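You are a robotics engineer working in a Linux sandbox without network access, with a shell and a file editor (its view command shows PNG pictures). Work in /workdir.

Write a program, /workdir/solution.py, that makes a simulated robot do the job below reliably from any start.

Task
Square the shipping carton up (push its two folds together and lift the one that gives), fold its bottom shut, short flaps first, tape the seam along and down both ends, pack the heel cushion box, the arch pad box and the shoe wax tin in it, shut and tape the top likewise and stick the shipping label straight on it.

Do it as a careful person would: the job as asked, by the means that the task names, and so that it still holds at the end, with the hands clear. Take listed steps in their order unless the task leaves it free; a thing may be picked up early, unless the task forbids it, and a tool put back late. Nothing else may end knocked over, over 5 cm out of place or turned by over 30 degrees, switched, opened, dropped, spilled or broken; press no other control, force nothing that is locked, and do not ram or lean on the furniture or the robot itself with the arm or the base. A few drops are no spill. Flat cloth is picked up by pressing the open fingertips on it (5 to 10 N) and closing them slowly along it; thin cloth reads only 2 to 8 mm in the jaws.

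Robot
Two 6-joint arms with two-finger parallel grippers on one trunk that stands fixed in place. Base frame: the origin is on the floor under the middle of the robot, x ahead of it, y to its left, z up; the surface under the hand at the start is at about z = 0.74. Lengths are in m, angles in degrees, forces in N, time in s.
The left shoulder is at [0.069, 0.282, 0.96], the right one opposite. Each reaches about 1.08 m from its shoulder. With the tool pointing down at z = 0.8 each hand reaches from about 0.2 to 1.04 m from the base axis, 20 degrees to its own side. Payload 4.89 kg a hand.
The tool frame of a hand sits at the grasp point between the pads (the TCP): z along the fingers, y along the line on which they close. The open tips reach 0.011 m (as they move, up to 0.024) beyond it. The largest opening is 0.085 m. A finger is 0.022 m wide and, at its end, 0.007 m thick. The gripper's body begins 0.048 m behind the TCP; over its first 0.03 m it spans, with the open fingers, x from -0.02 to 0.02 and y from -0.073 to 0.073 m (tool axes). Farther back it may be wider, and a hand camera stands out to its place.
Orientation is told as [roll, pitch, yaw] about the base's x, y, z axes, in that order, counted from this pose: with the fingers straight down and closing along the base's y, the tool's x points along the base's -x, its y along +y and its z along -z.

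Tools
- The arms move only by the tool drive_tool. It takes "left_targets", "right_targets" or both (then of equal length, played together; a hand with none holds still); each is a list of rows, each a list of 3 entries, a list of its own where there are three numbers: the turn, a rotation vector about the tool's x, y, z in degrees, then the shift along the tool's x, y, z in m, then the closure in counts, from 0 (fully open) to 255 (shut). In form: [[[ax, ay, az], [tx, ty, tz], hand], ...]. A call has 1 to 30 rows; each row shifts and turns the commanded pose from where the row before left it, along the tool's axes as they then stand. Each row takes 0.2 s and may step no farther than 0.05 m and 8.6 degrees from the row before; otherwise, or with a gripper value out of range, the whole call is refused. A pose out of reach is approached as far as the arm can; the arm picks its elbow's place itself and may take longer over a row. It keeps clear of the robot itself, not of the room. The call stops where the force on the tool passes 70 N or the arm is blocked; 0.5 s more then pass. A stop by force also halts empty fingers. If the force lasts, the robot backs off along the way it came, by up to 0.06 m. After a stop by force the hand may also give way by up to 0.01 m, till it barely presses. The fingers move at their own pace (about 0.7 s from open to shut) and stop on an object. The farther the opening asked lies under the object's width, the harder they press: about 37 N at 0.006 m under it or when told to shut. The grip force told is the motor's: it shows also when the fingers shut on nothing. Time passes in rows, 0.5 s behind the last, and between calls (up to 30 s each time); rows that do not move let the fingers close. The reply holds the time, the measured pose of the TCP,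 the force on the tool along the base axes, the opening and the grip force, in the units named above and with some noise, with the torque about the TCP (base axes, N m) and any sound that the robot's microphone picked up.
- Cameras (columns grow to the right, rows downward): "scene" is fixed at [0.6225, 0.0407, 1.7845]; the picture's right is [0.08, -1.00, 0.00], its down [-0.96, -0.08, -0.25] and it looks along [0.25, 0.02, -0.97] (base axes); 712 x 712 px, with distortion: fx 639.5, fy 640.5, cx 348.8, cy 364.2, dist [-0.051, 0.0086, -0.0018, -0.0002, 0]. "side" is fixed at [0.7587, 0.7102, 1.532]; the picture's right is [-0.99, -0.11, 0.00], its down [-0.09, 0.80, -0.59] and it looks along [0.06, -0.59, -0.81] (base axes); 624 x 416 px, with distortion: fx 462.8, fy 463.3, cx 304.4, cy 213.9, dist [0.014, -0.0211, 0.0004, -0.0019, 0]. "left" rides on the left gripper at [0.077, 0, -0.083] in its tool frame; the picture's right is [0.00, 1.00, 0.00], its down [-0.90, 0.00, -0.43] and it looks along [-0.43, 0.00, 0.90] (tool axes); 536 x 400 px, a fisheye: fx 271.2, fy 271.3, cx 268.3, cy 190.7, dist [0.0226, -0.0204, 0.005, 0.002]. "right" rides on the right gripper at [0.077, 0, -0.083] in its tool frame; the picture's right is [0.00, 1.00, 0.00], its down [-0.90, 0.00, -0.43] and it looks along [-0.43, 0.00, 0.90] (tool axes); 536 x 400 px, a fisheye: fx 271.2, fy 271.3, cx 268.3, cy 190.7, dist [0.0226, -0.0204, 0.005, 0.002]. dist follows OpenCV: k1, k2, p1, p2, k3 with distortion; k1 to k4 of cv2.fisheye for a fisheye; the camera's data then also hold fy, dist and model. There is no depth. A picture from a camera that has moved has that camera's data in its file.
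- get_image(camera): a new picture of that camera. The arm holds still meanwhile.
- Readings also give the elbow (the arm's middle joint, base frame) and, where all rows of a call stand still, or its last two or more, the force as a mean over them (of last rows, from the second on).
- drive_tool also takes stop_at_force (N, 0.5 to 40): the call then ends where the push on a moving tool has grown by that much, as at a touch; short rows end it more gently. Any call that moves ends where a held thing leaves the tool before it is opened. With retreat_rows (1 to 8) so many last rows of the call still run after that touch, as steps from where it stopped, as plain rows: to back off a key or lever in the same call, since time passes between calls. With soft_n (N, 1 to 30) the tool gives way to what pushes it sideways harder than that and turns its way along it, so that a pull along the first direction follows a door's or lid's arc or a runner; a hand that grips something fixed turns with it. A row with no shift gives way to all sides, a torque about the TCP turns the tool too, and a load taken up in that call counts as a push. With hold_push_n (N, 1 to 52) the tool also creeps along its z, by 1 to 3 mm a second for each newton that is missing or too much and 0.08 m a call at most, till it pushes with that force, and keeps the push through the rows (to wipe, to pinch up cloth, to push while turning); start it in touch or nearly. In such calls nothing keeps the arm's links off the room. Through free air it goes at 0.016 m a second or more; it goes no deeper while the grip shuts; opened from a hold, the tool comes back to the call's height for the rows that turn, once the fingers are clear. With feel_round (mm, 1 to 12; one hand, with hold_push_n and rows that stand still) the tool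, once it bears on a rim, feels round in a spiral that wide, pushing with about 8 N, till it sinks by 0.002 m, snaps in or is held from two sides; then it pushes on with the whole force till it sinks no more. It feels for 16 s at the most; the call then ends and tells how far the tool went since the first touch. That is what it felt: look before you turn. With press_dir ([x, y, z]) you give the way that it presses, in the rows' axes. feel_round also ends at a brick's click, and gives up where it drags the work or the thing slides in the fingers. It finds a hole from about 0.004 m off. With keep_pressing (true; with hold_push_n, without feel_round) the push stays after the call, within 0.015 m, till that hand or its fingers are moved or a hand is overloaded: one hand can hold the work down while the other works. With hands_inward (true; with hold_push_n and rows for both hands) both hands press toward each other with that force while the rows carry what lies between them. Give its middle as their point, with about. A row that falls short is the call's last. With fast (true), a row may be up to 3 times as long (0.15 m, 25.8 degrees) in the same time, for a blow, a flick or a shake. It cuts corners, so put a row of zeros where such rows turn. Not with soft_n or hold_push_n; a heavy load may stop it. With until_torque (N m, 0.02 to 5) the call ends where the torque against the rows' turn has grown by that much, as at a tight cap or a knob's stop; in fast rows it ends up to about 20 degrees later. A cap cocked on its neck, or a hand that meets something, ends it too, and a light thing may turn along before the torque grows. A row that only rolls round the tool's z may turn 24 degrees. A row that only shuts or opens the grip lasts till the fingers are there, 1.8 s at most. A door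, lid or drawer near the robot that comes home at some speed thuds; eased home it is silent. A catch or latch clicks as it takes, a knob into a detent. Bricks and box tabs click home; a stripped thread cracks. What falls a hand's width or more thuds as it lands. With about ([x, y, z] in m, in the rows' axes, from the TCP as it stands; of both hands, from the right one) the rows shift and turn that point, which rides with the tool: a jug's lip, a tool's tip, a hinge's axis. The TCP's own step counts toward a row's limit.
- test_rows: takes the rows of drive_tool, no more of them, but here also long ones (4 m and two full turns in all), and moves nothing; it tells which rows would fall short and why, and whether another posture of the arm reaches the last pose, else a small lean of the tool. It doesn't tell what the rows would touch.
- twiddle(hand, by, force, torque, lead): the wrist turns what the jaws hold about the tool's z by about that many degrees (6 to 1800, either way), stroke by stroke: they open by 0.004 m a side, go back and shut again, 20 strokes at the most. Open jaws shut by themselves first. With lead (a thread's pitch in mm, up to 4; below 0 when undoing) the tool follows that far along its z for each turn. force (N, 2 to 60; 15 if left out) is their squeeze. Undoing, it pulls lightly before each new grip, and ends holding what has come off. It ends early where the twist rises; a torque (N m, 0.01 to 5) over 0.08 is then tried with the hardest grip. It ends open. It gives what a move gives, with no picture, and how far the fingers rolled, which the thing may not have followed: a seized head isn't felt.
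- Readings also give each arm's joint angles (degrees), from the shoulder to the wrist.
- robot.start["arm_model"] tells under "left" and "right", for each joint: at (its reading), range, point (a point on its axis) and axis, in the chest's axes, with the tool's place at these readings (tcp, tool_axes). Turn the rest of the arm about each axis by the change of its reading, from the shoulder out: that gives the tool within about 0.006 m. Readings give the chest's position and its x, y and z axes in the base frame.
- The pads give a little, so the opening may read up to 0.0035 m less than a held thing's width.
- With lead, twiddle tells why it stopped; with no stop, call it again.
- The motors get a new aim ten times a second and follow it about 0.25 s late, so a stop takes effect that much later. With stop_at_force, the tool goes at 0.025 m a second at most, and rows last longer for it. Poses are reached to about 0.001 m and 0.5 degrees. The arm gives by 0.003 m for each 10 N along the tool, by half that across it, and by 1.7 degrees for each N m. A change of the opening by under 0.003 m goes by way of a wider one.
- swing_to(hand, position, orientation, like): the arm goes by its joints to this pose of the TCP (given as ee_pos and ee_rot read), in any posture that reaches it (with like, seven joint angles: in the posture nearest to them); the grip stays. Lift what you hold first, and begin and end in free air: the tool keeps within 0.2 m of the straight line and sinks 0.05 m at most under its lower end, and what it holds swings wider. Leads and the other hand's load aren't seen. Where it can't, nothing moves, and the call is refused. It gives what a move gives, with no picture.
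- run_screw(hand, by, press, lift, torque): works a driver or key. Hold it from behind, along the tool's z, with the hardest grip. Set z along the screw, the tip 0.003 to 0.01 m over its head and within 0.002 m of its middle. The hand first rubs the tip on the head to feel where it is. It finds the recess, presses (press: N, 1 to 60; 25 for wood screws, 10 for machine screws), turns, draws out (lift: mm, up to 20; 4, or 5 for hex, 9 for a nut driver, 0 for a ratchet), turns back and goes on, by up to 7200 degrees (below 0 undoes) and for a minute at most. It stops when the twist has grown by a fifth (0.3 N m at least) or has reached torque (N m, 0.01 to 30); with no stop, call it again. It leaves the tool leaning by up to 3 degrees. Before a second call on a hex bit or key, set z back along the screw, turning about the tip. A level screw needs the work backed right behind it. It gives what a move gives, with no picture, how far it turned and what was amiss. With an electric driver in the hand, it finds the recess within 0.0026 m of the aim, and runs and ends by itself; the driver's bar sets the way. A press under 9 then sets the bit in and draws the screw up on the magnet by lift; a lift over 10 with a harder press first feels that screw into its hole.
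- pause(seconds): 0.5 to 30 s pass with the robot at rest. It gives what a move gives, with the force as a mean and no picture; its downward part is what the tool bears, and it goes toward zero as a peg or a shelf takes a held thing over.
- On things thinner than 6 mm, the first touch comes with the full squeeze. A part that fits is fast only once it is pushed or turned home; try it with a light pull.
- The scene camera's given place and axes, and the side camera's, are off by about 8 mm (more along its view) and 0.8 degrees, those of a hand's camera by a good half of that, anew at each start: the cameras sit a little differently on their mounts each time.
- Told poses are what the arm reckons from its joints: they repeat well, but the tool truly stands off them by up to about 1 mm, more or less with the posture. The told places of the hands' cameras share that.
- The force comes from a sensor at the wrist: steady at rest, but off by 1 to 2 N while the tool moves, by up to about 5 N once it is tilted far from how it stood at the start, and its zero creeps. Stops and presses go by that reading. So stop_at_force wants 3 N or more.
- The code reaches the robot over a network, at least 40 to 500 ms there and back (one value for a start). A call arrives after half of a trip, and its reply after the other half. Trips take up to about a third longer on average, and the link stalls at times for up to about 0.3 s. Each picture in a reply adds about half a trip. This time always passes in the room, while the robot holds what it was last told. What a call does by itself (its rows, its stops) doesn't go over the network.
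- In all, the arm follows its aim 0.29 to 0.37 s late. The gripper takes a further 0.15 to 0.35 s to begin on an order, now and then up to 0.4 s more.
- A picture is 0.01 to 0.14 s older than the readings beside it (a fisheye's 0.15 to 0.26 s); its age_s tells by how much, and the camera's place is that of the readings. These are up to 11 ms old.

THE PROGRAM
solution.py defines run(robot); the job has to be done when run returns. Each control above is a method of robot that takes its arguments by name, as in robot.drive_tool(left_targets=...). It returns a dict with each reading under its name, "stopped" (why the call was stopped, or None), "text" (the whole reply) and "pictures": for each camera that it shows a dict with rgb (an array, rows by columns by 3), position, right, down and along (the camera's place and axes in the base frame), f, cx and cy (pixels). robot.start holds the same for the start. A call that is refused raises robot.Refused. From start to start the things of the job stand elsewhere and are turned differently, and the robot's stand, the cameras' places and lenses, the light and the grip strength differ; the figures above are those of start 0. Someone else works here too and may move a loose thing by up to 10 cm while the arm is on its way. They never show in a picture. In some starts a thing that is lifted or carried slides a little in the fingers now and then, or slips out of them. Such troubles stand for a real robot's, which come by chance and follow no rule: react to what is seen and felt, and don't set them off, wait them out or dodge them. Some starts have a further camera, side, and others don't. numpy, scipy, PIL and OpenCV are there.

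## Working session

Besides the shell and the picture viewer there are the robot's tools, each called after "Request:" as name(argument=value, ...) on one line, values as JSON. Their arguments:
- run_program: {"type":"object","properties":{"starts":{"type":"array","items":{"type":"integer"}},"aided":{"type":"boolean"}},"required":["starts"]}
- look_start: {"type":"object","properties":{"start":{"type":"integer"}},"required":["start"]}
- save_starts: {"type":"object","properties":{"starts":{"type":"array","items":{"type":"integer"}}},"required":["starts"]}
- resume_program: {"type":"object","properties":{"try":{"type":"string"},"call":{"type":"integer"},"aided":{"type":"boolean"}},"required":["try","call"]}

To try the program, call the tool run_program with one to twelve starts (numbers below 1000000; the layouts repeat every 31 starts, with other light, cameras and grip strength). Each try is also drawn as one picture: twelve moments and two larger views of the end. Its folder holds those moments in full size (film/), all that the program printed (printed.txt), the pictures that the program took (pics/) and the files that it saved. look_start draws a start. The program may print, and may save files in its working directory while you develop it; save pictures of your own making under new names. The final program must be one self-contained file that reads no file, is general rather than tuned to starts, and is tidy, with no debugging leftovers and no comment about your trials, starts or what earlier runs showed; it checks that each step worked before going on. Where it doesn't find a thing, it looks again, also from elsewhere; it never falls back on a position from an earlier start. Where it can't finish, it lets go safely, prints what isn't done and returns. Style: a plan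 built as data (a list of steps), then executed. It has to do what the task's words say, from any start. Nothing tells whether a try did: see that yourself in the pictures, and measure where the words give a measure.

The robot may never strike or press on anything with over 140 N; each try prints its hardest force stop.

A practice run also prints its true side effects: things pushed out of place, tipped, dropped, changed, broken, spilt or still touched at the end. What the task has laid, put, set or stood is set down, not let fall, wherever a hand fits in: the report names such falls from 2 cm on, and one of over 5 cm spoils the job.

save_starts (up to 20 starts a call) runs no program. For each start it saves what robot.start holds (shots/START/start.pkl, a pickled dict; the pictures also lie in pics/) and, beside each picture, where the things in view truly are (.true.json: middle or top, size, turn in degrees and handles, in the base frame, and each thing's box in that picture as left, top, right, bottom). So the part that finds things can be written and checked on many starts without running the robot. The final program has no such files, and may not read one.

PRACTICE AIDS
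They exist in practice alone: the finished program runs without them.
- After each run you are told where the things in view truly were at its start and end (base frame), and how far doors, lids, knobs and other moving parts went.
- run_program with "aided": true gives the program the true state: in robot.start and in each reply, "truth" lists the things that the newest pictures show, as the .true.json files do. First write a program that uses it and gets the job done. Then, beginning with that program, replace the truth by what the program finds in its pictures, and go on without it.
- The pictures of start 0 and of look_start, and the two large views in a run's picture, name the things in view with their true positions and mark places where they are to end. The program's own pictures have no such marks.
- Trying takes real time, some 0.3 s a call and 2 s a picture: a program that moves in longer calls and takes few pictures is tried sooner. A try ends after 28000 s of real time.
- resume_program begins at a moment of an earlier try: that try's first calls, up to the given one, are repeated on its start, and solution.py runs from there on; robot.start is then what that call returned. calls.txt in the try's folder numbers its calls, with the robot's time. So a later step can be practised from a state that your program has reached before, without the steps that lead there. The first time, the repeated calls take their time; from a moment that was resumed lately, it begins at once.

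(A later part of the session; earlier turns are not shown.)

Request:
run_program(starts=[2,0,3,22], aided=true)

```text
start 2: the program ran to its end; ended at 705 s after 352 calls; force stops 0; side effects: none; picture: runs/029_start2/film.png
truly, at the start (base frame, m): shipping carton middle [0.788, 0.07, 0.742], turned -90.0 degrees; heel cushion box middle [0.853, 0.449, 0.767], turned -171.0 degrees; shipping carton inside top [0.743, 0.07, 0.833], turned -90.0 degrees; arch pad box middle [0.865, 0.37, 0.764], turned -171.0 degrees; shoe wax tin middle [0.877, 0.292, 0.761], turned -171.0 degrees; shipping label middle [0.709, -0.34, 0.815], turned -90.0 degrees; shipping carton back bottom flap middle [0.692, -0.11, 0.752], turned to 0.0 degrees (shut 90.0, open 0.0); shipping carton right bottom flap middle [0.696, -0.13, 0.745], turned to -0.0 degrees (shut 90.0, open 0.0); shipping carton back wall middle [0.788, -0.11, 0.752], turned to 178.0 degrees (shut 90.0, open 0.0); shipping carton right wall middle [0.788, -0.13, 0.745], turned to 2.0 degrees (shut 90.0, open 0.0); label feeder middle [0.723, -0.34, 0.777], turned -90.0 degrees; shipping carton back top flap middle [0.884, -0.11, 0.752], turned to 0.0 degrees (shut 90.0, open 0.0); shipping carton right top flap middle [0.88, -0.13, 0.745], turned to -0.0 degrees (shut 90.0, open 0.0); shipping carton front bottom flap middle [0.692, 0.07, 0.742], turned to 0.0 degrees (shut 90.0, open 0.0); shipping carton left bottom flap middle [0.696, 0.09, 0.749], turned to 0.0 degrees (shut 90.0, open 0.0); shipping carton left wall middle [0.788, 0.09, 0.749], turned to 2.0 degrees (shut 90.0, open 0.0)
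truly, at the end (base frame, m): shipping carton middle [0.785, 0.098, 0.792], turned -35.0 degrees; heel cushion box middle [0.721, 0.062, 0.765], turned -125.0 degrees; shipping carton inside top [0.733, 0.023, 0.748], turned -35.0 degrees; arch pad box middle [0.777, 0.017, 0.762], turned -125.0 degrees; shoe wax tin middle [0.672, -0.01, 0.76], turned -163.0 degrees; shipping label middle [0.712, -0.012, 0.845], turned -125.0 degrees; label feeder middle [0.723, -0.34, 0.777], turned -90.0 degrees; red tape gun middle [0.885, -0.406, 0.769], turned 91.0 degrees; order board middle [0.865, 0.372, 0.744], turned -171.0 degrees; shipping carton left top flap middle [0.682, 0.06, 0.839], turned to 89.8 degrees (shut 90.0, open 0.0); shipping carton left wall middle [0.644, 0.085, 0.792], turned to 87.9 degrees (shut 90.0, open 0.0)
truly, parts that move: shipping carton back bottom flap turns from 90 (shut) to 0 (open) degrees: 0 at the start, -1 to 90.3 on the way, 90 at the end; shipping carton right bottom flap turns from 90 (shut) to 0 (open) degrees: -0 at the start, -0 to 124.8 on the way, 89.7 at the end; shipping carton back wall turns from 90 (shut) to 0 (open) degrees: 178 at the start, 50.5 to 178 on the way, 92.1 at the end; shipping carton right wall turns from 90 (shut) to 0 (open) degrees: 2 at the start, 2 to 129.5 on the way, 87.9 at the end; shipping carton back top flap turns from 90 (shut) to 0 (open) degrees: 0 at the start, -2 to 90.3 on the way, 90.1 at the end; shipping carton right top flap turns from 90 (shut) to 0 (open) degrees: -0 at the start, -0 to 113.4 on the way, 89.8 at the end; shipping carton front bottom flap turns from 90 (shut) to 0 (open) degrees: 0 at the start, -1.5 to 90.3 on the way, 90 at the end; shipping carton left bottom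 flap turns from 90 (shut) to 0 (open) degrees: 0 at the start, -0.1 to 115.7 on the way, 89.7 at the end

start 0: the program ran to its end; ended at 785 s after 367 calls; force stops 0; side effects: none; picture: runs/029_start0/film.png
truly, at the start (base frame, m): shipping carton middle [0.845, 0.09, 0.742], turned -107.0 degrees; heel cushion box middle [0.872, 0.438, 0.767], turned 136.0 degrees; shipping carton inside top [0.803, 0.103, 0.833], turned -107.0 degrees; arch pad box middle [0.817, 0.381, 0.764], turned 136.0 degrees; shoe wax tin middle [0.762, 0.323, 0.761], turned 136.0 degrees; shipping label middle [0.717, -0.301, 0.815], turned -104.0 degrees; shipping carton back bottom flap middle [0.7, -0.053, 0.752], turned to 0.0 degrees (shut 90.0, open 0.0); shipping carton right bottom flap middle [0.698, -0.074, 0.745], turned to -0.0 degrees (shut 90.0, open 0.0); label feeder middle [0.731, -0.304, 0.777], turned -104.0 degrees; shipping carton back wall middle [0.792, -0.082, 0.752], turned to 178.0 degrees (shut 90.0, open 0.0); shipping carton back top flap middle [0.884, -0.111, 0.752], turned to 0.0 degrees (shut 90.0, open 0.0); shipping carton front bottom flap middle [0.754, 0.118, 0.742], turned to 0.0 degrees (shut 90.0, open 0.0); shipping carton left bottom flap middle [0.763, 0.136, 0.749], turned to 0.0 degrees (shut 90.0, open 0.0); order board middle [0.818, 0.382, 0.744], turned 136.0 degrees; red tape gun middle [0.883, -0.338, 0.769], turned 90.0 degrees
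truly, at the end (base frame, m): shipping carton middle [0.787, 0.099, 0.792], turned -36.0 degrees; heel cushion box middle [0.721, 0.062, 0.765], turned 55.0 degrees; shipping carton inside top [0.733, 0.024, 0.748], turned -36.0 degrees; arch pad box middle [0.775, 0.013, 0.762], turned -125.0 degrees; shoe wax tin middle [0.671, -0.008, 0.76], turned 145.0 degrees; shipping label middle [0.714, -0.01, 0.845], turned -126.0 degrees; label feeder middle [0.731, -0.304, 0.777], turned -104.0 degrees; order board middle [0.818, 0.382, 0.744], turned 136.0 degrees; red tape gun middle [0.882, -0.338, 0.769], turned 89.0 degrees; shipping carton left top flap middle [0.682, 0.062, 0.839], turned to 89.9 degrees (shut 90.0, open 0.0); shipping carton left wall middle [0.644, 0.088, 0.792], turned to 88.4 degrees (shut 90.0, open 0.0)
truly, parts that move: shipping carton back bottom flap turns from 90 (shut) to 0 (open) degrees: 0 at the start, 0 to 90.3 on the way, 90 at the end; shipping carton right bottom flap turns from 90 (shut) to 0 (open) degrees: -0 at the start, -0 to 125.9 on the way, 89.7 at the end; shipping carton back wall turns from 90 (shut) to 0 (open) degrees: 178 at the start, 49.7 to 178 on the way, 91.6 at the end; shipping carton back top flap turns from 90 (shut) to 0 (open) degrees: 0 at the start, -1.5 to 90.3 on the way, 90.1 at the end; shipping carton front bottom flap turns from 90 (shut) to 0 (open) degrees: 0 at the start, 0 to 90.3 on the way, 90 at the end; shipping carton left bottom flap turns from 90 (shut) to 0 (open) degrees: 0 at the start, -0.1 to 112.9 on the way, 89.7 at the end; shipping carton left wall turns from 90 (shut) to 0 (open) degrees: 2 at the start, 2 to 130.3 on the way, 88.4 at the end; shipping carton left top flap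 turns from 90 (shut) to 0 (open) degrees: 0 at the start, 0 to 111.3 on the way, 89.9 at the end

start 3: the program ran to its end; ended at 210 s after 109 calls; force stops 0; side effects: none; picture: runs/029_start3/film.png
truly, at the start (base frame, m): shipping carton middle [0.788, 0.02, 0.742], turned -90.0 degrees; heel cushion box middle [0.92, 0.336, 0.767], turned 138.0 degrees; shipping carton inside top [0.743, 0.02, 0.833], turned -90.0 degrees; arch pad box middle [0.867, 0.277, 0.764], turned 138.0 degrees; shoe wax tin middle [0.814, 0.218, 0.761], turned 138.0 degrees; shipping label middle [0.709, -0.39, 0.815], turned -90.0 degrees; shipping carton back bottom flap middle [0.692, -0.16, 0.752], turned to 0.0 degrees (shut 90.0, open 0.0); shipping carton right bottom flap middle [0.696, -0.18, 0.745], turned to -0.0 degrees (shut 90.0, open 0.0); shipping carton back wall middle [0.788, -0.16, 0.752], turned to 178.0 degrees (shut 90.0, open 0.0); label feeder middle [0.723, -0.39, 0.777], turned -90.0 degrees; shipping carton front bottom flap middle [0.692, 0.02, 0.742], turned to 0.0 degrees (shut 90.0, open 0.0); shipping carton left bottom flap middle [0.696, 0.04, 0.749], turned to 0.0 degrees (shut 90.0, open 0.0); shipping carton back top flap middle [0.884, -0.16, 0.752], turned to 0.0 degrees (shut 90.0, open 0.0); shipping carton left wall middle [0.788, 0.04, 0.749], turned to 2.0 degrees (shut 90.0, open 0.0); shipping carton front top flap middle [0.884, 0.02, 0.742], turned to 0.0 degrees (shut 90.0, open 0.0); shipping carton left top flap middle [0.88, 0.04, 0.749], turned to 0.0 degrees (shut 90.0, open 0.0)
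truly, at the end (base frame, m): shipping carton middle [0.663, -0.135, 0.881], turned -41.0 degrees; heel cushion box middle [0.92, 0.336, 0.767], turned 138.0 degrees; shipping carton inside top [0.724, -0.066, 0.926], turned -41.0 degrees; arch pad box middle [0.867, 0.277, 0.764], turned 138.0 degrees; shoe wax tin middle [0.814, 0.218, 0.761], turned 138.0 degrees; shipping label middle [0.709, -0.39, 0.815], turned -90.0 degrees; red tape gun middle [0.925, -0.465, 0.769], turned 101.0 degrees; label feeder middle [0.723, -0.39, 0.777], turned -90.0 degrees; shipping carton left bottom flap middle [0.676, -0.026, 0.929], turned to 88.9 degrees (shut 90.0, open 0.0); upturned shoe middle [1.128, -0.58, 0.82], turned -90.0 degrees; shipping carton front bottom flap middle [0.687, -0.108, 0.96], turned to 52.4 degrees (shut 90.0, open 0.0); shipping carton back bottom flap middle [0.768, -0.026, 0.964], turned to 46.3 degrees (shut 90.0, open 0.0); shipping carton left wall middle [0.643, 0.006, 0.881], turned to 88.0 degrees (shut 90.0, open 0.0); shipping carton right bottom flap middle [0.777, -0.111, 0.929], turned to 88.8 degrees (shut 90.0, open 0.0); shipping carton back wall middle [0.789, -0.002, 0.881], turned to 92.0 degrees (shut 90.0, open 0.0); shipping carton left top flap middle [0.643, 0.006, 0.789], turned to -0.0 degrees (shut 90.0, open 0.0)
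truly, parts that move: shipping carton back bottom flap turns from 90 (shut) to 0 (open) degrees: 0 at the start, -1.5 to 82.3 on the way, 46.3 at the end; shipping carton right bottom flap turns from 90 (shut) to 0 (open) degrees: -0 at the start, -0 to 123.4 on the way, 88.8 at the end; shipping carton back wall turns from 90 (shut) to 0 (open) degrees: 178 at the start, 50.6 to 178 on the way, 92 at the end; shipping carton front bottom flap turns from 90 (shut) to 0 (open) degrees: 0 at the start, -1.5 to 89.5 on the way, 52.4 at the end; shipping carton left bottom flap turns from 90 (shut) to 0 (open) degrees: 0 at the start, -0.1 to 115 on the way, 88.9 at the end; shipping carton back top flap turns from 90 (shut) to 0 (open) degrees: 0 at the start, 0 to 0.7 on the way, 0.7 at the end; shipping carton left wall turns from 90 (shut) to 0 (open) degrees: 2 at the start, 2 to 129.4 on the way, 88 at the end; shipping carton front top flap turns from 90 (shut) to 0 (open) degrees: 0 at the start, 0 to 1.6 on the way, 1.4 at the end
Could not tape the bottom: a move was stopped: stopped in row 1 (right hand): the held thing left the tool; the commanded pose is now the measured one.
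Not done: tape the bottom; lay the carton on its side; stand it top up; turn its top seam to the gun; pack the heel cushion box; pack the arch pad box; pack the shoe wax tin; fold the short top flaps; fold the long top flaps; tape the top; stick the label on; take the hands away.

start 22: the program ran to its end; ended at 301 s after 147 calls; force stops 0; side effects: order carton back bottom is still touched; order gun is still touched; picture: runs/029_start22/film.png
truly, at the start (base frame, m): heel cushion box middle [0.84, 0.464, 0.767], turned 63.0 degrees; shipping carton inside top [0.798, 0.159, 0.833], turned -117.0 degrees; arch pad box middle [0.768, 0.5, 0.764], turned 63.0 degrees; shoe wax tin middle [0.698, 0.536, 0.761], turned 63.0 degrees; shipping label middle [0.689, -0.253, 0.815], turned -112.0 degrees; order board middle [0.77, 0.499, 0.744], turned 63.0 degrees; shipping carton right bottom flap middle [0.666, 0.001, 0.745], turned to -0.0 degrees (shut 90.0, open 0.0); shipping carton back bottom flap middle [0.672, 0.021, 0.752], turned to 0.0 degrees (shut 90.0, open 0.0); label feeder middle [0.702, -0.258, 0.777], turned -112.0 degrees; shipping carton right wall middle [0.749, -0.04, 0.745], turned to 2.0 degrees (shut 90.0, open 0.0); shipping carton back wall middle [0.758, -0.022, 0.752], turned to 178.0 degrees (shut 90.0, open 0.0); shipping carton left bottom flap middle [0.765, 0.198, 0.749], turned to 0.0 degrees (shut 90.0, open 0.0); shipping carton front bottom flap middle [0.752, 0.182, 0.742], turned to 0.0 degrees (shut 90.0, open 0.0); shipping carton right top flap middle [0.832, -0.082, 0.745], turned to -0.0 degrees (shut 90.0, open 0.0); shipping carton back top flap middle [0.844, -0.065, 0.752], turned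 to 0.0 degrees (shut 90.0, open 0.0)
truly, at the end (base frame, m): shipping carton middle [0.665, -0.016, 0.881], turned -41.0 degrees; heel cushion box middle [0.84, 0.464, 0.767], turned 63.0 degrees; shipping carton inside top [0.725, 0.053, 0.926], turned -41.0 degrees; arch pad box middle [0.768, 0.5, 0.764], turned 63.0 degrees; shoe wax tin middle [0.698, 0.536, 0.761], turned 63.0 degrees; shipping label middle [0.689, -0.253, 0.815], turned -112.0 degrees; shipping carton back bottom flap middle [0.76, 0.084, 0.932], turned to 90.3 degrees (shut 90.0, open 0.0); red tape gun middle [0.611, 0.15, 1.069], turned -44.0 degrees; shipping carton back wall middle [0.79, 0.118, 0.881], turned to 92.1 degrees (shut 90.0, open 0.0); shipping carton left bottom flap middle [0.676, 0.093, 0.928], turned to 90.0 degrees (shut 90.0, open 0.0); shipping carton right bottom flap middle [0.779, 0.009, 0.928], turned to 90.0 degrees (shut 90.0, open 0.0); shipping carton front bottom flap middle [0.695, 0.018, 0.932], turned to 90.2 degrees (shut 90.0, open 0.0); shipping carton left wall middle [0.643, 0.124, 0.881], turned to 87.9 degrees (shut 90.0, open 0.0); shipping carton back top flap middle [0.789, 0.117, 0.785], turned to 2.0 degrees (shut 90.0, open 0.0); shipping carton right wall middle [0.812, -0.022, 0.881], turned to 87.9 degrees (shut 90.0, open 0.0); shipping carton left top flap middle [0.643, 0.124, 0.789], turned to -0.0 degrees (shut 90.0, open 0.0)
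truly, parts that move: shipping carton right bottom flap turns from 90 (shut) to 0 (open) degrees: -0 at the start, -0 to 125.9 on the way, 90 at the end; shipping carton back bottom flap turns from 90 (shut) to 0 (open) degrees: 0 at the start, 0 to 90.3 on the way, 90.3 at the end; shipping carton right wall turns from 90 (shut) to 0 (open) degrees: 2 at the start, 2 to 129.1 on the way, 87.9 at the end; shipping carton back wall turns from 90 (shut) to 0 (open) degrees: 178 at the start, 50.9 to 178 on the way, 92.1 at the end; shipping carton left bottom flap turns from 90 (shut) to 0 (open) degrees: 0 at the start, -0.1 to 114.7 on the way, 90 at the end; shipping carton front bottom flap turns from 90 (shut) to 0 (open) degrees: 0 at the start, 0 to 90.3 on the way, 90.2 at the end; shipping carton right top flap turns from 90 (shut) to 0 (open) degrees: -0 at the start, -0 to -0 on the way, -0 at the end; shipping carton back top flap turns from 90 (shut) to 0 (open) degrees: 0 at the start, -0.1 to 2 on the way, 2 at the end
Could not tape the bottom: a hand fell short of its aim.
Not done: tape the bottom; lay the carton on its side; stand it top up; turn its top seam to the gun; pack the heel cushion box; pack the arch pad box; pack the shoe wax tin; fold the short top flaps; fold the long top flaps; tape the top; stick the label on; take the hands away.
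```

```bash
cd /workdir; cut -c1-200 runs/029_start2/log.txt | sed -n 11,175p
```

```text
== step 1 make room at the folds of the carton after call 13
== step 2 push the folds together and lift one after call 13
 14  29.1 open_up:1207/tr/ap[22] |l 788 196 871 F-0.6 -0.1 0.4 o52.4 |r 787 -238 872 F-0.2 0.3 0.5 o52.1
   loc#6 carton 787.3 -20.3 -0.2 2.0 0.0 0.0 | sh 0.99 fm 158 n 376 fits 1 cpu 0.2 | err -0.7 -0.3 -0.2 0.0 0.0 0.0 lw=2 z742 tilt0
      choose [0, 0] 0.053
 19  32.6 open_up:1210[2] |l 788 196 782 F-0.2 0.2 0.5 o52.4 |r 787 -238 783 F0.4 -0.1 0.1 o52.4
 20  35.5 open_up:1213[10] |l 788 190 762 F-0.2 5.7 0.9 o52.4 |r 787 -232 794 F-0.2 -5.7 -1.3 o52.4
 21  37.7 open_up:1214[7] |l 789 190 762 F-0.8 31.5 1.6 o52.4 |r 787 -229 791 F-1.2 -30.3 3.7 o52.4
 22  41.8 open_up:1215[16] |l 788 191 761 F-0.2 3.6 -0.7 o52.4 |r 787 -124 925 F0.4 -4.8 2.7 o52.4
 23  45.4 open_up:1216[0] |l 788 191 761 F-0.7 3.6 0.8 o52.4 |r 787 -124 925 F0.2 -4.8 2.8 o52.4
 24  48.0 open_up:1217[8] |l 788 196 791 F0.1 0.2 0.4 o52.4 |r 786 -224 856 F0.3 0.2 -0.9 o52.4
 25  53.3 open_up:1221/tr/fi[19] |l 650 63 1038 F0.1 -1.4 0.9 o85.3 |r 696 -147 1039 F-0.3 -0.4 -0.7 o85.3
   loc#7 carton 787.0 -15.0 -0.2 17.4 0.0 0.0 | sh 0.98 fm 161 n 485 fits 8 cpu 1.5 | err -1.0 -0.0 -0.2 0.1 0.0 0.0 lw=17 z742 tilt0
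== step 3 set the carton square after call 29
      choose 15 0.025
 30  62.9 set_square:1236/tr/ap[19] |l 583 56 807 F2.4 -2.3 1.8 o0.0 |r 780 -233 870 F0.3 -0.1 -0.9 o0.0
   loc#14 carton 787.9 -14.7 -0.3 16.8 0.0 0.0 | sh 0.74 fm 117 n 510 fits 11 cpu 2.6 | err -0.1 0.3 -0.3 -0.5 0.0 0.0 z742 tilt0
 35  69.2 set_square:1238[4] |l 664 57 774 F1.6 -2.2 0.9 o0.0 |r 780 -230 798 F-0.2 -1.6 -0.7 o0.0
 36  70.9 set_square:1240[4] |l 664 57 766 F1.3 -1.3 10.8 o0.0
 37  75.5 set_square:1241[19] |r 782 52 890 F0.9 -1.2 0.0 o0.0
 38  84.2 set_square:1242[0] |l 664 57 766 F1.8 -1.6 10.1 o0.0 |r 782 52 889 F0.5 -0.8 -0.2 o0.0
 39  86.9 set_square:1243[9] |r 780 -149 910 F-0.3 0.4 -1.2 o0.0
 40  88.3 set_square:1244[3] |l 584 58 806 F2.1 -1.5 1.3 o0.0 |r 780 -159 939 F-0.1 0.7 -0.8 o0.0
 41  93.7 set_square:1247/tr/fi[19] |l 651 138 1102 F-0.2 -1.2 1.7 o85.3 |r 697 -72 1102 F-0.6 0.0 -1.5 o85.3
   loc#15 carton 801.0 57.3 -6.2 78.2 0.0 0.0 | sh 0.85 fm 151 n 571 fits 8 cpu 1.6 | err -0.0 -0.7 0.5 -0.8 0.0 0.0 lw=79 z742 tilt0
== step 4 stand it bottom up after call 45
      choose [45, 45, 1] 0.042
      choose [45, 45, 1] 0.031
 46 102.4 carry:1288/tr/ap[15] |l 815 223 838 F0.2 -3.6 4.3 o50.5 |r 778 -107 839 F-1.3 0.6 -0.5 o50.5
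   loc#22 carton 801.4 57.2 -6.3 78.5 0.0 0.0 | sh 0.77 fm 109 n 345 fits 11 cpu 2.4 | err 0.4 -0.8 0.4 -0.5 0.0 0.0 lw=79 z742 tilt0
 51 108.6 carry:1290[5] |l 811 193 839 F0.3 8.8 4.3 o50.8 |r 782 -77 841 F-1.8 -9.3 2.6 o51.3
 52 112.3 carry:1291[14] |l 741 165 900 F-0.3 13.6 2.1 o50.8 |r 740 -106 900 F-0.9 -13.4 -0.2 o50.8
 53 114.8 carry:1292[8] |l 740 191 884 F-0.4 -0.5 2.4 o50.5 |r 740 -131 885 F-1.0 0.5 -1.0 o50.5
 54 119.8 carry:1297/tr/fi[18] |l 598 109 1149 F0.5 -2.3 1.3 o85.3 |r 643 -101 1150 F-1.3 0.4 -0.1 o85.3
   loc#23 carton 735.4 28.5 -0.8 91.2 0.3 0.6 | sh 0.79 fm 166 n 650 fits 7 cpu 1.8 | err 1.4 -1.5 -0.1 0.6 0.4 0.6 lw=91 z881 tilt90
   loc#26 heel cush 857.0 455.0 9.0 2.3 | sh 0.96 fm 26 n 104 fits 1 cpu 0.1 | err 4.0 6.0 -0.0 BAD ->truth
== step 5 turn its bottom seam to the gun after call 58
      choose [45, 60, 1] 0.053
      choose [45, 60, -1] 0.026
 59 129.7 carry:1288/tr/ap[21] |l 734 194 886 F0.5 -3.6 3.1 o50.5 |r 730 -137 888 F-0.9 0.3 -0.8 o50.5
   loc#30 carton 735.5 28.7 -0.5 91.7 -0.3 0.5 | sh 0.79 fm 103 n 419 fits 7 cpu 1.8 | err 1.5 -1.3 0.2 1.1 -0.3 0.5 btf=1 lw=91 z881 tilt90
 64 135.4 carry:1290[5] |l 734 164 886 F0.1 10.1 3.3 o50.8 |r 732 -107 887 F-0.9 -12.2 -1.8 o50.8
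 65 139.1 carry:1291[14] |l 629 114 900 F-8.9 6.8 1.0 o50.8 |r 836 -62 902 F10.2 -9.7 -0.6 o50.8
 66 141.5 carry:1292[8] |l 610 130 885 F2.0 -3.1 2.3 o50.5 |r 856 -75 885 F-1.0 0.2 -0.4 o50.5
 67 146.3 carry:1297/tr/fi[17] |l 598 109 1148 F0.2 -1.2 1.4 o85.3 |r 642 -101 1150 F-0.8 0.0 -1.2 o85.3
   loc#31 carton 735.2 27.7 49.1 90.0 0.8 0.7 | sh 0.73 fm 161 n 664 fits 7 cpu 1.8 | err 1.2 -0.8 -0.6 -0.1 0.8 0.7 lw=90 z881 tilt90
   loc#34 heel cush 857.1 455.3 8.9 1.9 | sh 0.96 fm 26 n 104 fits 1 cpu 0.1 | err 4.1 6.3 -0.1 BAD ->truth
== step 6 fold the short bottom flaps after call 71
      choose 15 0.087
      choose 15 0.050
 72 154.5 fold_short_flaps:1323/tr/ap[12] |l 613 129 1008 F0.9 -1.3 1.2 o0.0 |r 846 -74 1012 F-0.2 -0.3 -1.1 o0.0
   loc#38 carton 734.6 28.6 49.3 90.4 72.0 2.5 | sh 0.76 fm 119 n 454 fits 7 cpu 1.9 | err 0.6 0.1 -0.4 0.3 72.0 2.5 lw=90 z881 tilt90 BAD ->truth
 77 161.3 fold_short_flaps:1324[10] |l 684 66 927 F1.8 -1.4 4.9 o0.0 |r 773 -10 930 F-1.1 -0.4 5.0 o0.0
 78 166.0 fold_short_flaps:1325[0] |l 684 66 926 F1.6 -2.1 4.1 o0.0 |r 773 -10 929 F-0.3 0.0 4.6 o0.0
 79 168.1 fold_short_flaps:1326[6] |l 636 107 1020 F0.7 -1.8 1.1 o0.0 |r 822 -52 1025 F-1.1 0.5 -1.5 o0.0
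 80 171.9 fold_short_flaps:1329/tr/fi[12] |l 597 108 1149 F-0.1 -1.2 1.0 o85.3 |r 642 -102 1150 F-0.3 0.2 -0.7 o85.3
   loc#39 carton 725.0 33.2 48.1 88.4 70.9 -0.5 | sh 0.75 fm 222 n 719 fits 7 cpu 1.9 | err 0.5 -1.8 -0.6 0.5 0.6 0.8 bbf=-1 fbf=-2 ftf=1 lbf=68 lw=88 rbf=73 z881 tilt90
   loc#42 heel cush 857.0 455.1 8.9 2.1 | sh 0.94 fm 29 n 115 fits 1 cpu 0.1 | err 4.0 6.1 -0.1 BAD ->truth
== step 7 fold the long bottom flaps after call 84
      choose [  0. -15.   0.] 0.035
 85 180.5 fold_long_flaps:1349/tr/ap[15] |l 738 47 1055 F0.4 -0.1 0.4 o85.3 |r 633 -69 1036 F-0.4 0.1 -1.0 o50.5
   loc#46 carton 724.4 34.3 48.4 88.6 70.6 -0.3 | sh 0.82 fm 118 n 396 fits 4 cpu 0.9 | err -0.1 -0.7 -0.4 0.7 0.3 1.0 bbf=-1 fbf=-2 ftf=1 lbf=68 lw=88 rbf=73 z881 tilt90
 90 185.9 fold_long_flaps:1350[8] |l 752 65 917 F0.8 1.1 5.3 o85.3
 91 188.8 fold_long_flaps:1351[10] |r 697 4 958 F1.3 2.8 5.1 o50.5
 92 190.4 fold_long_flaps:1352[4] |l 737 48 1070 F0.6 0.9 -0.4 o85.3
 93 194.1 fold_long_flaps:1353/tr[13] |l 811 131 1032 F-1.1 0.0 1.4 o50.5
 94 196.8 fold_long_flaps:1354[9] |l 751 64 960 F-2.1 -3.1 7.6 o50.5
 95 201.5 fold_long_flaps:1355[0] |l 751 64 960 F-1.8 -2.3 6.6 o50.5 |r 696 4 958 F0.6 1.2 3.2 o50.5
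 96 203.2 fold_long_flaps:1356[4] |l 783 101 1032 F-0.5 0.3 0.3 o50.5 |r 666 -32 1034 F0.9 0.8 -1.4 o50.5
 97 207.4 fold_long_flaps:1359/tr/fi[14] |l 588 114 1149 F0.9 -1.4 2.2 o85.3 |r 632 -96 1149 F0.0 0.2 -1.9 o85.3
   loc#47 carton 725.0 33.1 48.1 87.9 85.5 50.3 | sh 0.81 fm 158 n 679 fits 4 cpu 1.0 | err 1.0 -1.4 -0.3 -0.1 -3.4 -0.3 bbf=49 fbf=52 ftf=1 lbf=89 lw=88 rbf=89 z881 tilt90
   loc#50 heel cush 856.1 454.0 9.0 4.7 | sh 0.96 fm 35 n 137 fits 1 cpu 0.1 | err 3.1 5.0 -0.0
== step 8 tape the bottom after call 101
102 216.4 take:1378/tr/ap[20] |r 902 -461 847 F-0.1 -0.2 -0.8 o55.1
106 220.0 take:1380[5] |r 902 -448 768 F0.6 -0.4 -0.3 o55.1
107 221.6 take:1381/gr[1] |r 902 -448 769 F-0.2 0.2 0.1 o21.9
108 223.3 take:1387[4] |r 893 -448 838 F-0.1 -1.3 -4.8 o21.9
109 225.1 tape:1427/tr/ap[4] |l 679 76 1056 F-0.3 -1.0 1.7 o85.3
   loc#55 carton 725.1 32.9 48.3 88.5 84.9 50.3 | sh 0.88 fm 102 n 416 fits 4 cpu 0.8 | err 1.1 -1.6 -0.2 0.5 -4.0 -0.4 bbf=49 fbf=52 lbf=89 lw=88 rbf=89 z881 tilt90
113 230.3 tape:1428[9] |l 678 76 952 F1.7 -2.7 18.2 o67.2
114 237.2 lay_strip:1448/tr[28] |r 883 -110 1057 F-1.4 1.2 -5.9 o21.9
   HELD#56 tape gun -0.9 0.3 3.0 2.1 share 0.95 firm 2 seen 22
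117 240.3 lay_strip:1450[4] |r 872 -103 1056 F-0.8 1.2 -6.8 o21.9
118 242.2 lay_strip:1455[5] |r 863 -96 1056 F0.2 0.6 -5.9 o21.9
119 243.8 lay_strip:1455[3] |r 860 -93 1056 F1.4 -1.6 -6.6 o21.9
120 245.3 lay_strip:1455[3] |r 857 -91 1055 F4.0 -3.0 -5.6 o21.9
121 246.8 lay_strip:1455[3] |r 857 -91 1056 F4.3 -3.4 -5.5 o21.9
122 252.4 lay_strip:1458[24] |r 788 -30 1133 F0.1 0.3 4.9 o21.9 heard: rip, rip
123 255.3 lay_strip:1461[10] |r 724 28 1132 F-0.1 0.0 0.6 o21.9 heard: rip
      choose [0, 15] 0.030
124 256.6 lay_strip:1465[2] |l 652 99 981 F-0.4 -1.4 1.2 o85.3
125 260.0 lay_strip:1466/tr[12] |l 775 89 989 F-0.6 0.1 1.3 o0.0
126 261.5 lay_strip:1467[3] |l 775 89 959 F-2.9 1.1 13.9 o0.0
127 268.4 lay_strip:1468[30] |r 507 222 988 F-1.0 1.4 -3.1 o21.9 heard: rip, rip, rip
128 269.8 lay_strip:1468[3] |r 503 227 982 F-1.1 0.7 -3.2 o21.9
129 272.7 lay_strip:1470[10] |r 490 238 955 F-2.1 3.6 -6.1 o21.9 heard: rip, rip
130 274.9 lay_strip:1472[7] |r 491 237 920 F-4.1 5.2 -5.2 o21.9 heard: rip
131 279.6 lay_strip:1474[19] |r 543 190 1034 F-0.7 1.2 -6.6 o21.9
132 281.9 lay_strip:1474[7] |r 564 172 1052 F-1.1 1.4 -6.3 o21.9
133 283.6 lay_strip:1474[4] |r 572 164 1058 F-1.5 2.1 -6.8 o21.9
134 285.2 lay_strip:1474[4] |r 581 156 1062 F-1.3 2.1 -6.0 o21.9
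135 287.0 lay_strip:1474[4] |r 591 148 1066 F-2.5 1.7 -6.3 o21.9
136 288.6 lay_strip:1477[4] |l 776 89 1008 F-0.9 0.0 0.2 o0.0 |r 570 166 1066 F-0.3 1.7 -7.1 o21.9
137 296.0 put_back:1410/tr[30] |l 621 419 1079 F-0.9 -0.2 0.4 o85.3 |r 892 -448 928 F-0.7 -0.6 -4.4 o21.9 heard: snap
138 297.5 put_back:1410/tr[3] |l 620 420 1079 F-0.4 0.2 0.9 o85.3 |r 892 -448 829 F-0.4 -0.9 -3.6 o21.9
   HELD#57 tape gun -0.6 -1.5 0.7 1.5 share 0.83 firm 7 seen 30
141 300.4 set_down:1402[3] |r 902 -447 781 F-0.7 -0.2 -5.0 o21.9
142 301.9 set_down:1403[5] |r 903 -447 773 F0.3 0.5 -4.4 o21.9 STOP stopped in row 4 (right hand): the force on the tool changed by as much as was asked; the commanded pose now l
143 303.6 set_down:1405/gr[1] |r 903 -447 773 F-0.9 -0.1 0.2 o55.6
144 304.9 put_back:1413[2] |r 901 -459 852 F0.2 -0.4 -1.2 o55.6
145 311.6 check_tape:1483/tr[27] |l 610 129 1107 F0.2 -2.5 2.3 o85.3 |r 763 -111 1107 F-0.5 -0.2 -0.9 o85.3
   loc#58 carton 729.5 29.6 50.6 89.2 89.6 88.9 | sh 0.79 fm 102 n 493 fits 7 cpu 1.8 | err 0.5 -1.9 -0.4 1.3 -0.3 -1.3 bbf=90 fbf=90 lbf=90 lw=88 rbf=90 z881 tilt90
   tape s:0.31 l:0.41 r:-0.14 ok
   tape s:0.27 l:0.42 r:-0.21 ok
   tape s:0.28 l:0.45 r:-0.18 ok
   tape s:0.32 l:0.47 r:-0.12 ok
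   tape s:0.35 l:0.48 r:0.01 ok
   tape s:0.39 l:0.48 r:0.15 ok
   tape s:0.44 l:0.48 r:0.32 ok
   tape s:- l:- r:0.25 ok
   tape s:- l:- r:0.24 ok
   tape s:- l:0.49 r:- ok
   tape s:- l:0.48 r:- ok
== step 9 lay the carton on its side after call 149
      choose [45, 45, 1] 0.053
      choose [45, 45, -1] 0.037
150 320.3 carry:1288/tr/ap[17] |l 598 132 886 F2.1 -2.8 2.2 o50.5 |r 854 -79 886 F-0.7 0.3 0.0 o50.5
   loc#59 carton 729.0 30.2 51.3 89.2 89.6 88.7 | sh 0.72 fm 68 n 365 fits 7 cpu 1.6 | err -0.0 -1.3 0.3 1.3 -0.3 -1.5 bbf=90 fbf=90 lbf=90 lw=88 rbf=90 z881 tilt90
155 325.8 carry:1290[5] |l 620 110 885 F-10.5 6.0 0.4 o50.8 |r 832 -60 888 F10.7 -7.3 0.1 o51.3
156 331.9 carry:1291[26] |l 739 166 853 F-1.7 13.1 3.0 o50.8 |r 741 -106 852 F0.1 -13.4 -1.5 o50.8
157 334.3 carry:1292[8] |l 739 190 837 F-0.5 -1.4 2.8 o50.5 |r 740 -130 836 F-1.1 0.5 0.2 o50.5
158 341.6 carry:1297/tr/fi[29] |l 597 110 1102 F-0.6 -1.2 1.9 o85.3 |r 642 -99 1101 F0.5 0.2 -1.0 o85.3
   loc#60 carton 736.2 30.1 0.6 90.0 0.0 0.0 | sh 0.82 fm 143 n 518 fits 1 cpu 0.2 | err 0.2 -0.4 -0.1 2.1 0.0 0.0 bbf=90 btf=1 fbf=90 lbf=90 lw=88 rbf=90 z925 tilt180
   loc#66 tape gun 933.8 -260.6 91.1 | sh 0.96 fm 21 n 85 fits 1 cpu 0.1
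== step 10 stand it top up after call 162
      choose [45, 45, 1] 0.032
      choose [45, 45, -1] 0.032
163 349.9 carry:1288/tr/ap[20] |l 718 195 838 F0.2 -3.7 3.3 o50.5 |r 722 -136 838 F-1.1 1.1 -0.5 o50.5
   loc#67 carton 736.1 29.5 0.7 90.0 0.0 0.0 | sh 0.74 fm 69 n 234 fits 4 cpu 0.9 | err 0.1 -1.0 -0.1 2.1 0.0 0.0 bbf=90 fbf=90 lbf=90 lw=88 rbf=90 z925 tilt180
168 354.6 carry:1290[5] |l 719 165 839 F2.2 11.4 4.8 o51.3 |r 721 -107 838 F-2.4 -14.5 -2.3 o51.3
169 358.3 carry:1291[14] |l 741 166 824 F1.2 13.7 0.9 o50.8 |r 739 -106 824 F-3.2 -13.7 0.8 o50.8
170 360.7 carry:1292[8] |l 740 190 808 F-0.7 -0.9 2.8 o50.5 |r 740 -130 807 F-1.4 0.4 -1.0 o50.5
171 367.8 carry:1297/tr/fi[28] |l 597 109 1061 F-0.5 -1.5 1.3 o85.3 |r 643 -98 1060 F0.6 0.5 -1.1 o85.3
   loc#68 carton 737.8 29.2 -0.6 90.0 0.8 2.0 | sh 0.65 fm 66 n 456 fits 7 cpu 1.5 | err 1.3 -0.8 0.1 2.1 0.8 1.3 bbf=90 btf=1 lbf=90 lw=88 rbf=90 z792 tilt90
== step 11 turn its top seam to the gun after call 175
      choose [45, 60, 1] 0.036
      choose [45, 60, -1] 0.035
176 377.5 carry:1288/tr/ap[21] |l 737 195 811 F0.1 -3.0 3.3 o50.5 |r 732 -136 810 F-0.5 0.7 -0.4 o50.5
   loc#75 carton 737.7 27.9 -1.4 90.0 0.1 1.5 | sh 0.75 fm 53 n 264 fits 7 cpu 1.6 | err 1.2 -2.1 -0.6 2.1 0.1 0.8 bbf=90 fbf=90 lbf=90 lw=88 rbf=90 z792 tilt90
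181 382.9 carry:1290[5] |l 740 163 812 F2.9 11.7 4.3 o51.3 |r 731 -108 810 F-3.0 -13.6 -1.2 o51.3
182 386.6 carry:1291[14] |l 631 114 825 F-8.8 10.1 3.1 o51.3 |r 837 -62 824 F8.8 -12.3 -2.5 o51.3
183 387.8 carry:1292[8] |l 630 114 819 F-0.8 -0.1 1.8 o50.5 |r 836 -62 820 F0.4 -2.3 -1.4 o50.5 STOP stopped in row 3 (right hand): the held thing left the tool; the commanded pose is now the measured
184 389.7 carry:1292[5] |l 611 131 809 F1.4 -2.6 2.1 o50.5 |r 855 -75 809 F-1.3 -0.1 -0.5 o50.5
185 394.5 carry:1297/tr/fi[17] |l 598 109 1062 F-1.2 -1.6 1.5 o85.3 |r 645 -100 1062 F0.2 0.8 -0.7 o85.3
   loc#76 carton 735.8 26.8 50.0 90.0 1.0 2.2 | sh 0.76 fm 119 n 482 fits 7 cpu 1.7 | err 1.8 -0.7 -0.3 2.1 1.0 1.6 bbf=90 btf=1 lbf=90 lw=88 rbf=90 z792 tilt90
== step 12 pack the heel cushion box after call 189
190 402.2 take:1378/tr/ap[12] |l 862 453 854 F-0.4 0.3 0.1 o70.5
   loc#83 heel cush 853.7 450.1 8.6 8.5 | sh 0.92 fm 28 n 85 fits 1 cpu 0.1 | err 0.7 1.1 -0.4
194 405.9 take:1380[5] |l 856 448 774 F-0.6 -0.1 0.9 o70.5
195 408.2 take:1381/gr[1] |l 856 449 774 F-0.7 0.0 0.9 o50.8
196 409.9 take:1387[4] |l 846 449 844 F-1.2 0.1 -0.7 o50.8
197 413.3 pack:1513/tr/ap[12] |l 726 70 990 F-0.3 0.7 0.0 o50.8
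   loc#84 carton 733.4 26.9 50.7 90.0 0.6 1.9 | sh 0.60 fm 37 n 205 fits 7 cpu 1.2 | err -0.6 -0.6 0.5 2.1 0.6 1.3 bbf=90 btf=1 fbf=90 lbf=90 lw=88 z792 tilt90
   HELD#85 heel cushion box 1.8 1.3 2.5 -0.7 share 1.00 firm 10 seen 33
203 418.7 pack:1515[1] |l 724 72 988 F-0.9 -0.1 0.1 o50.8
```

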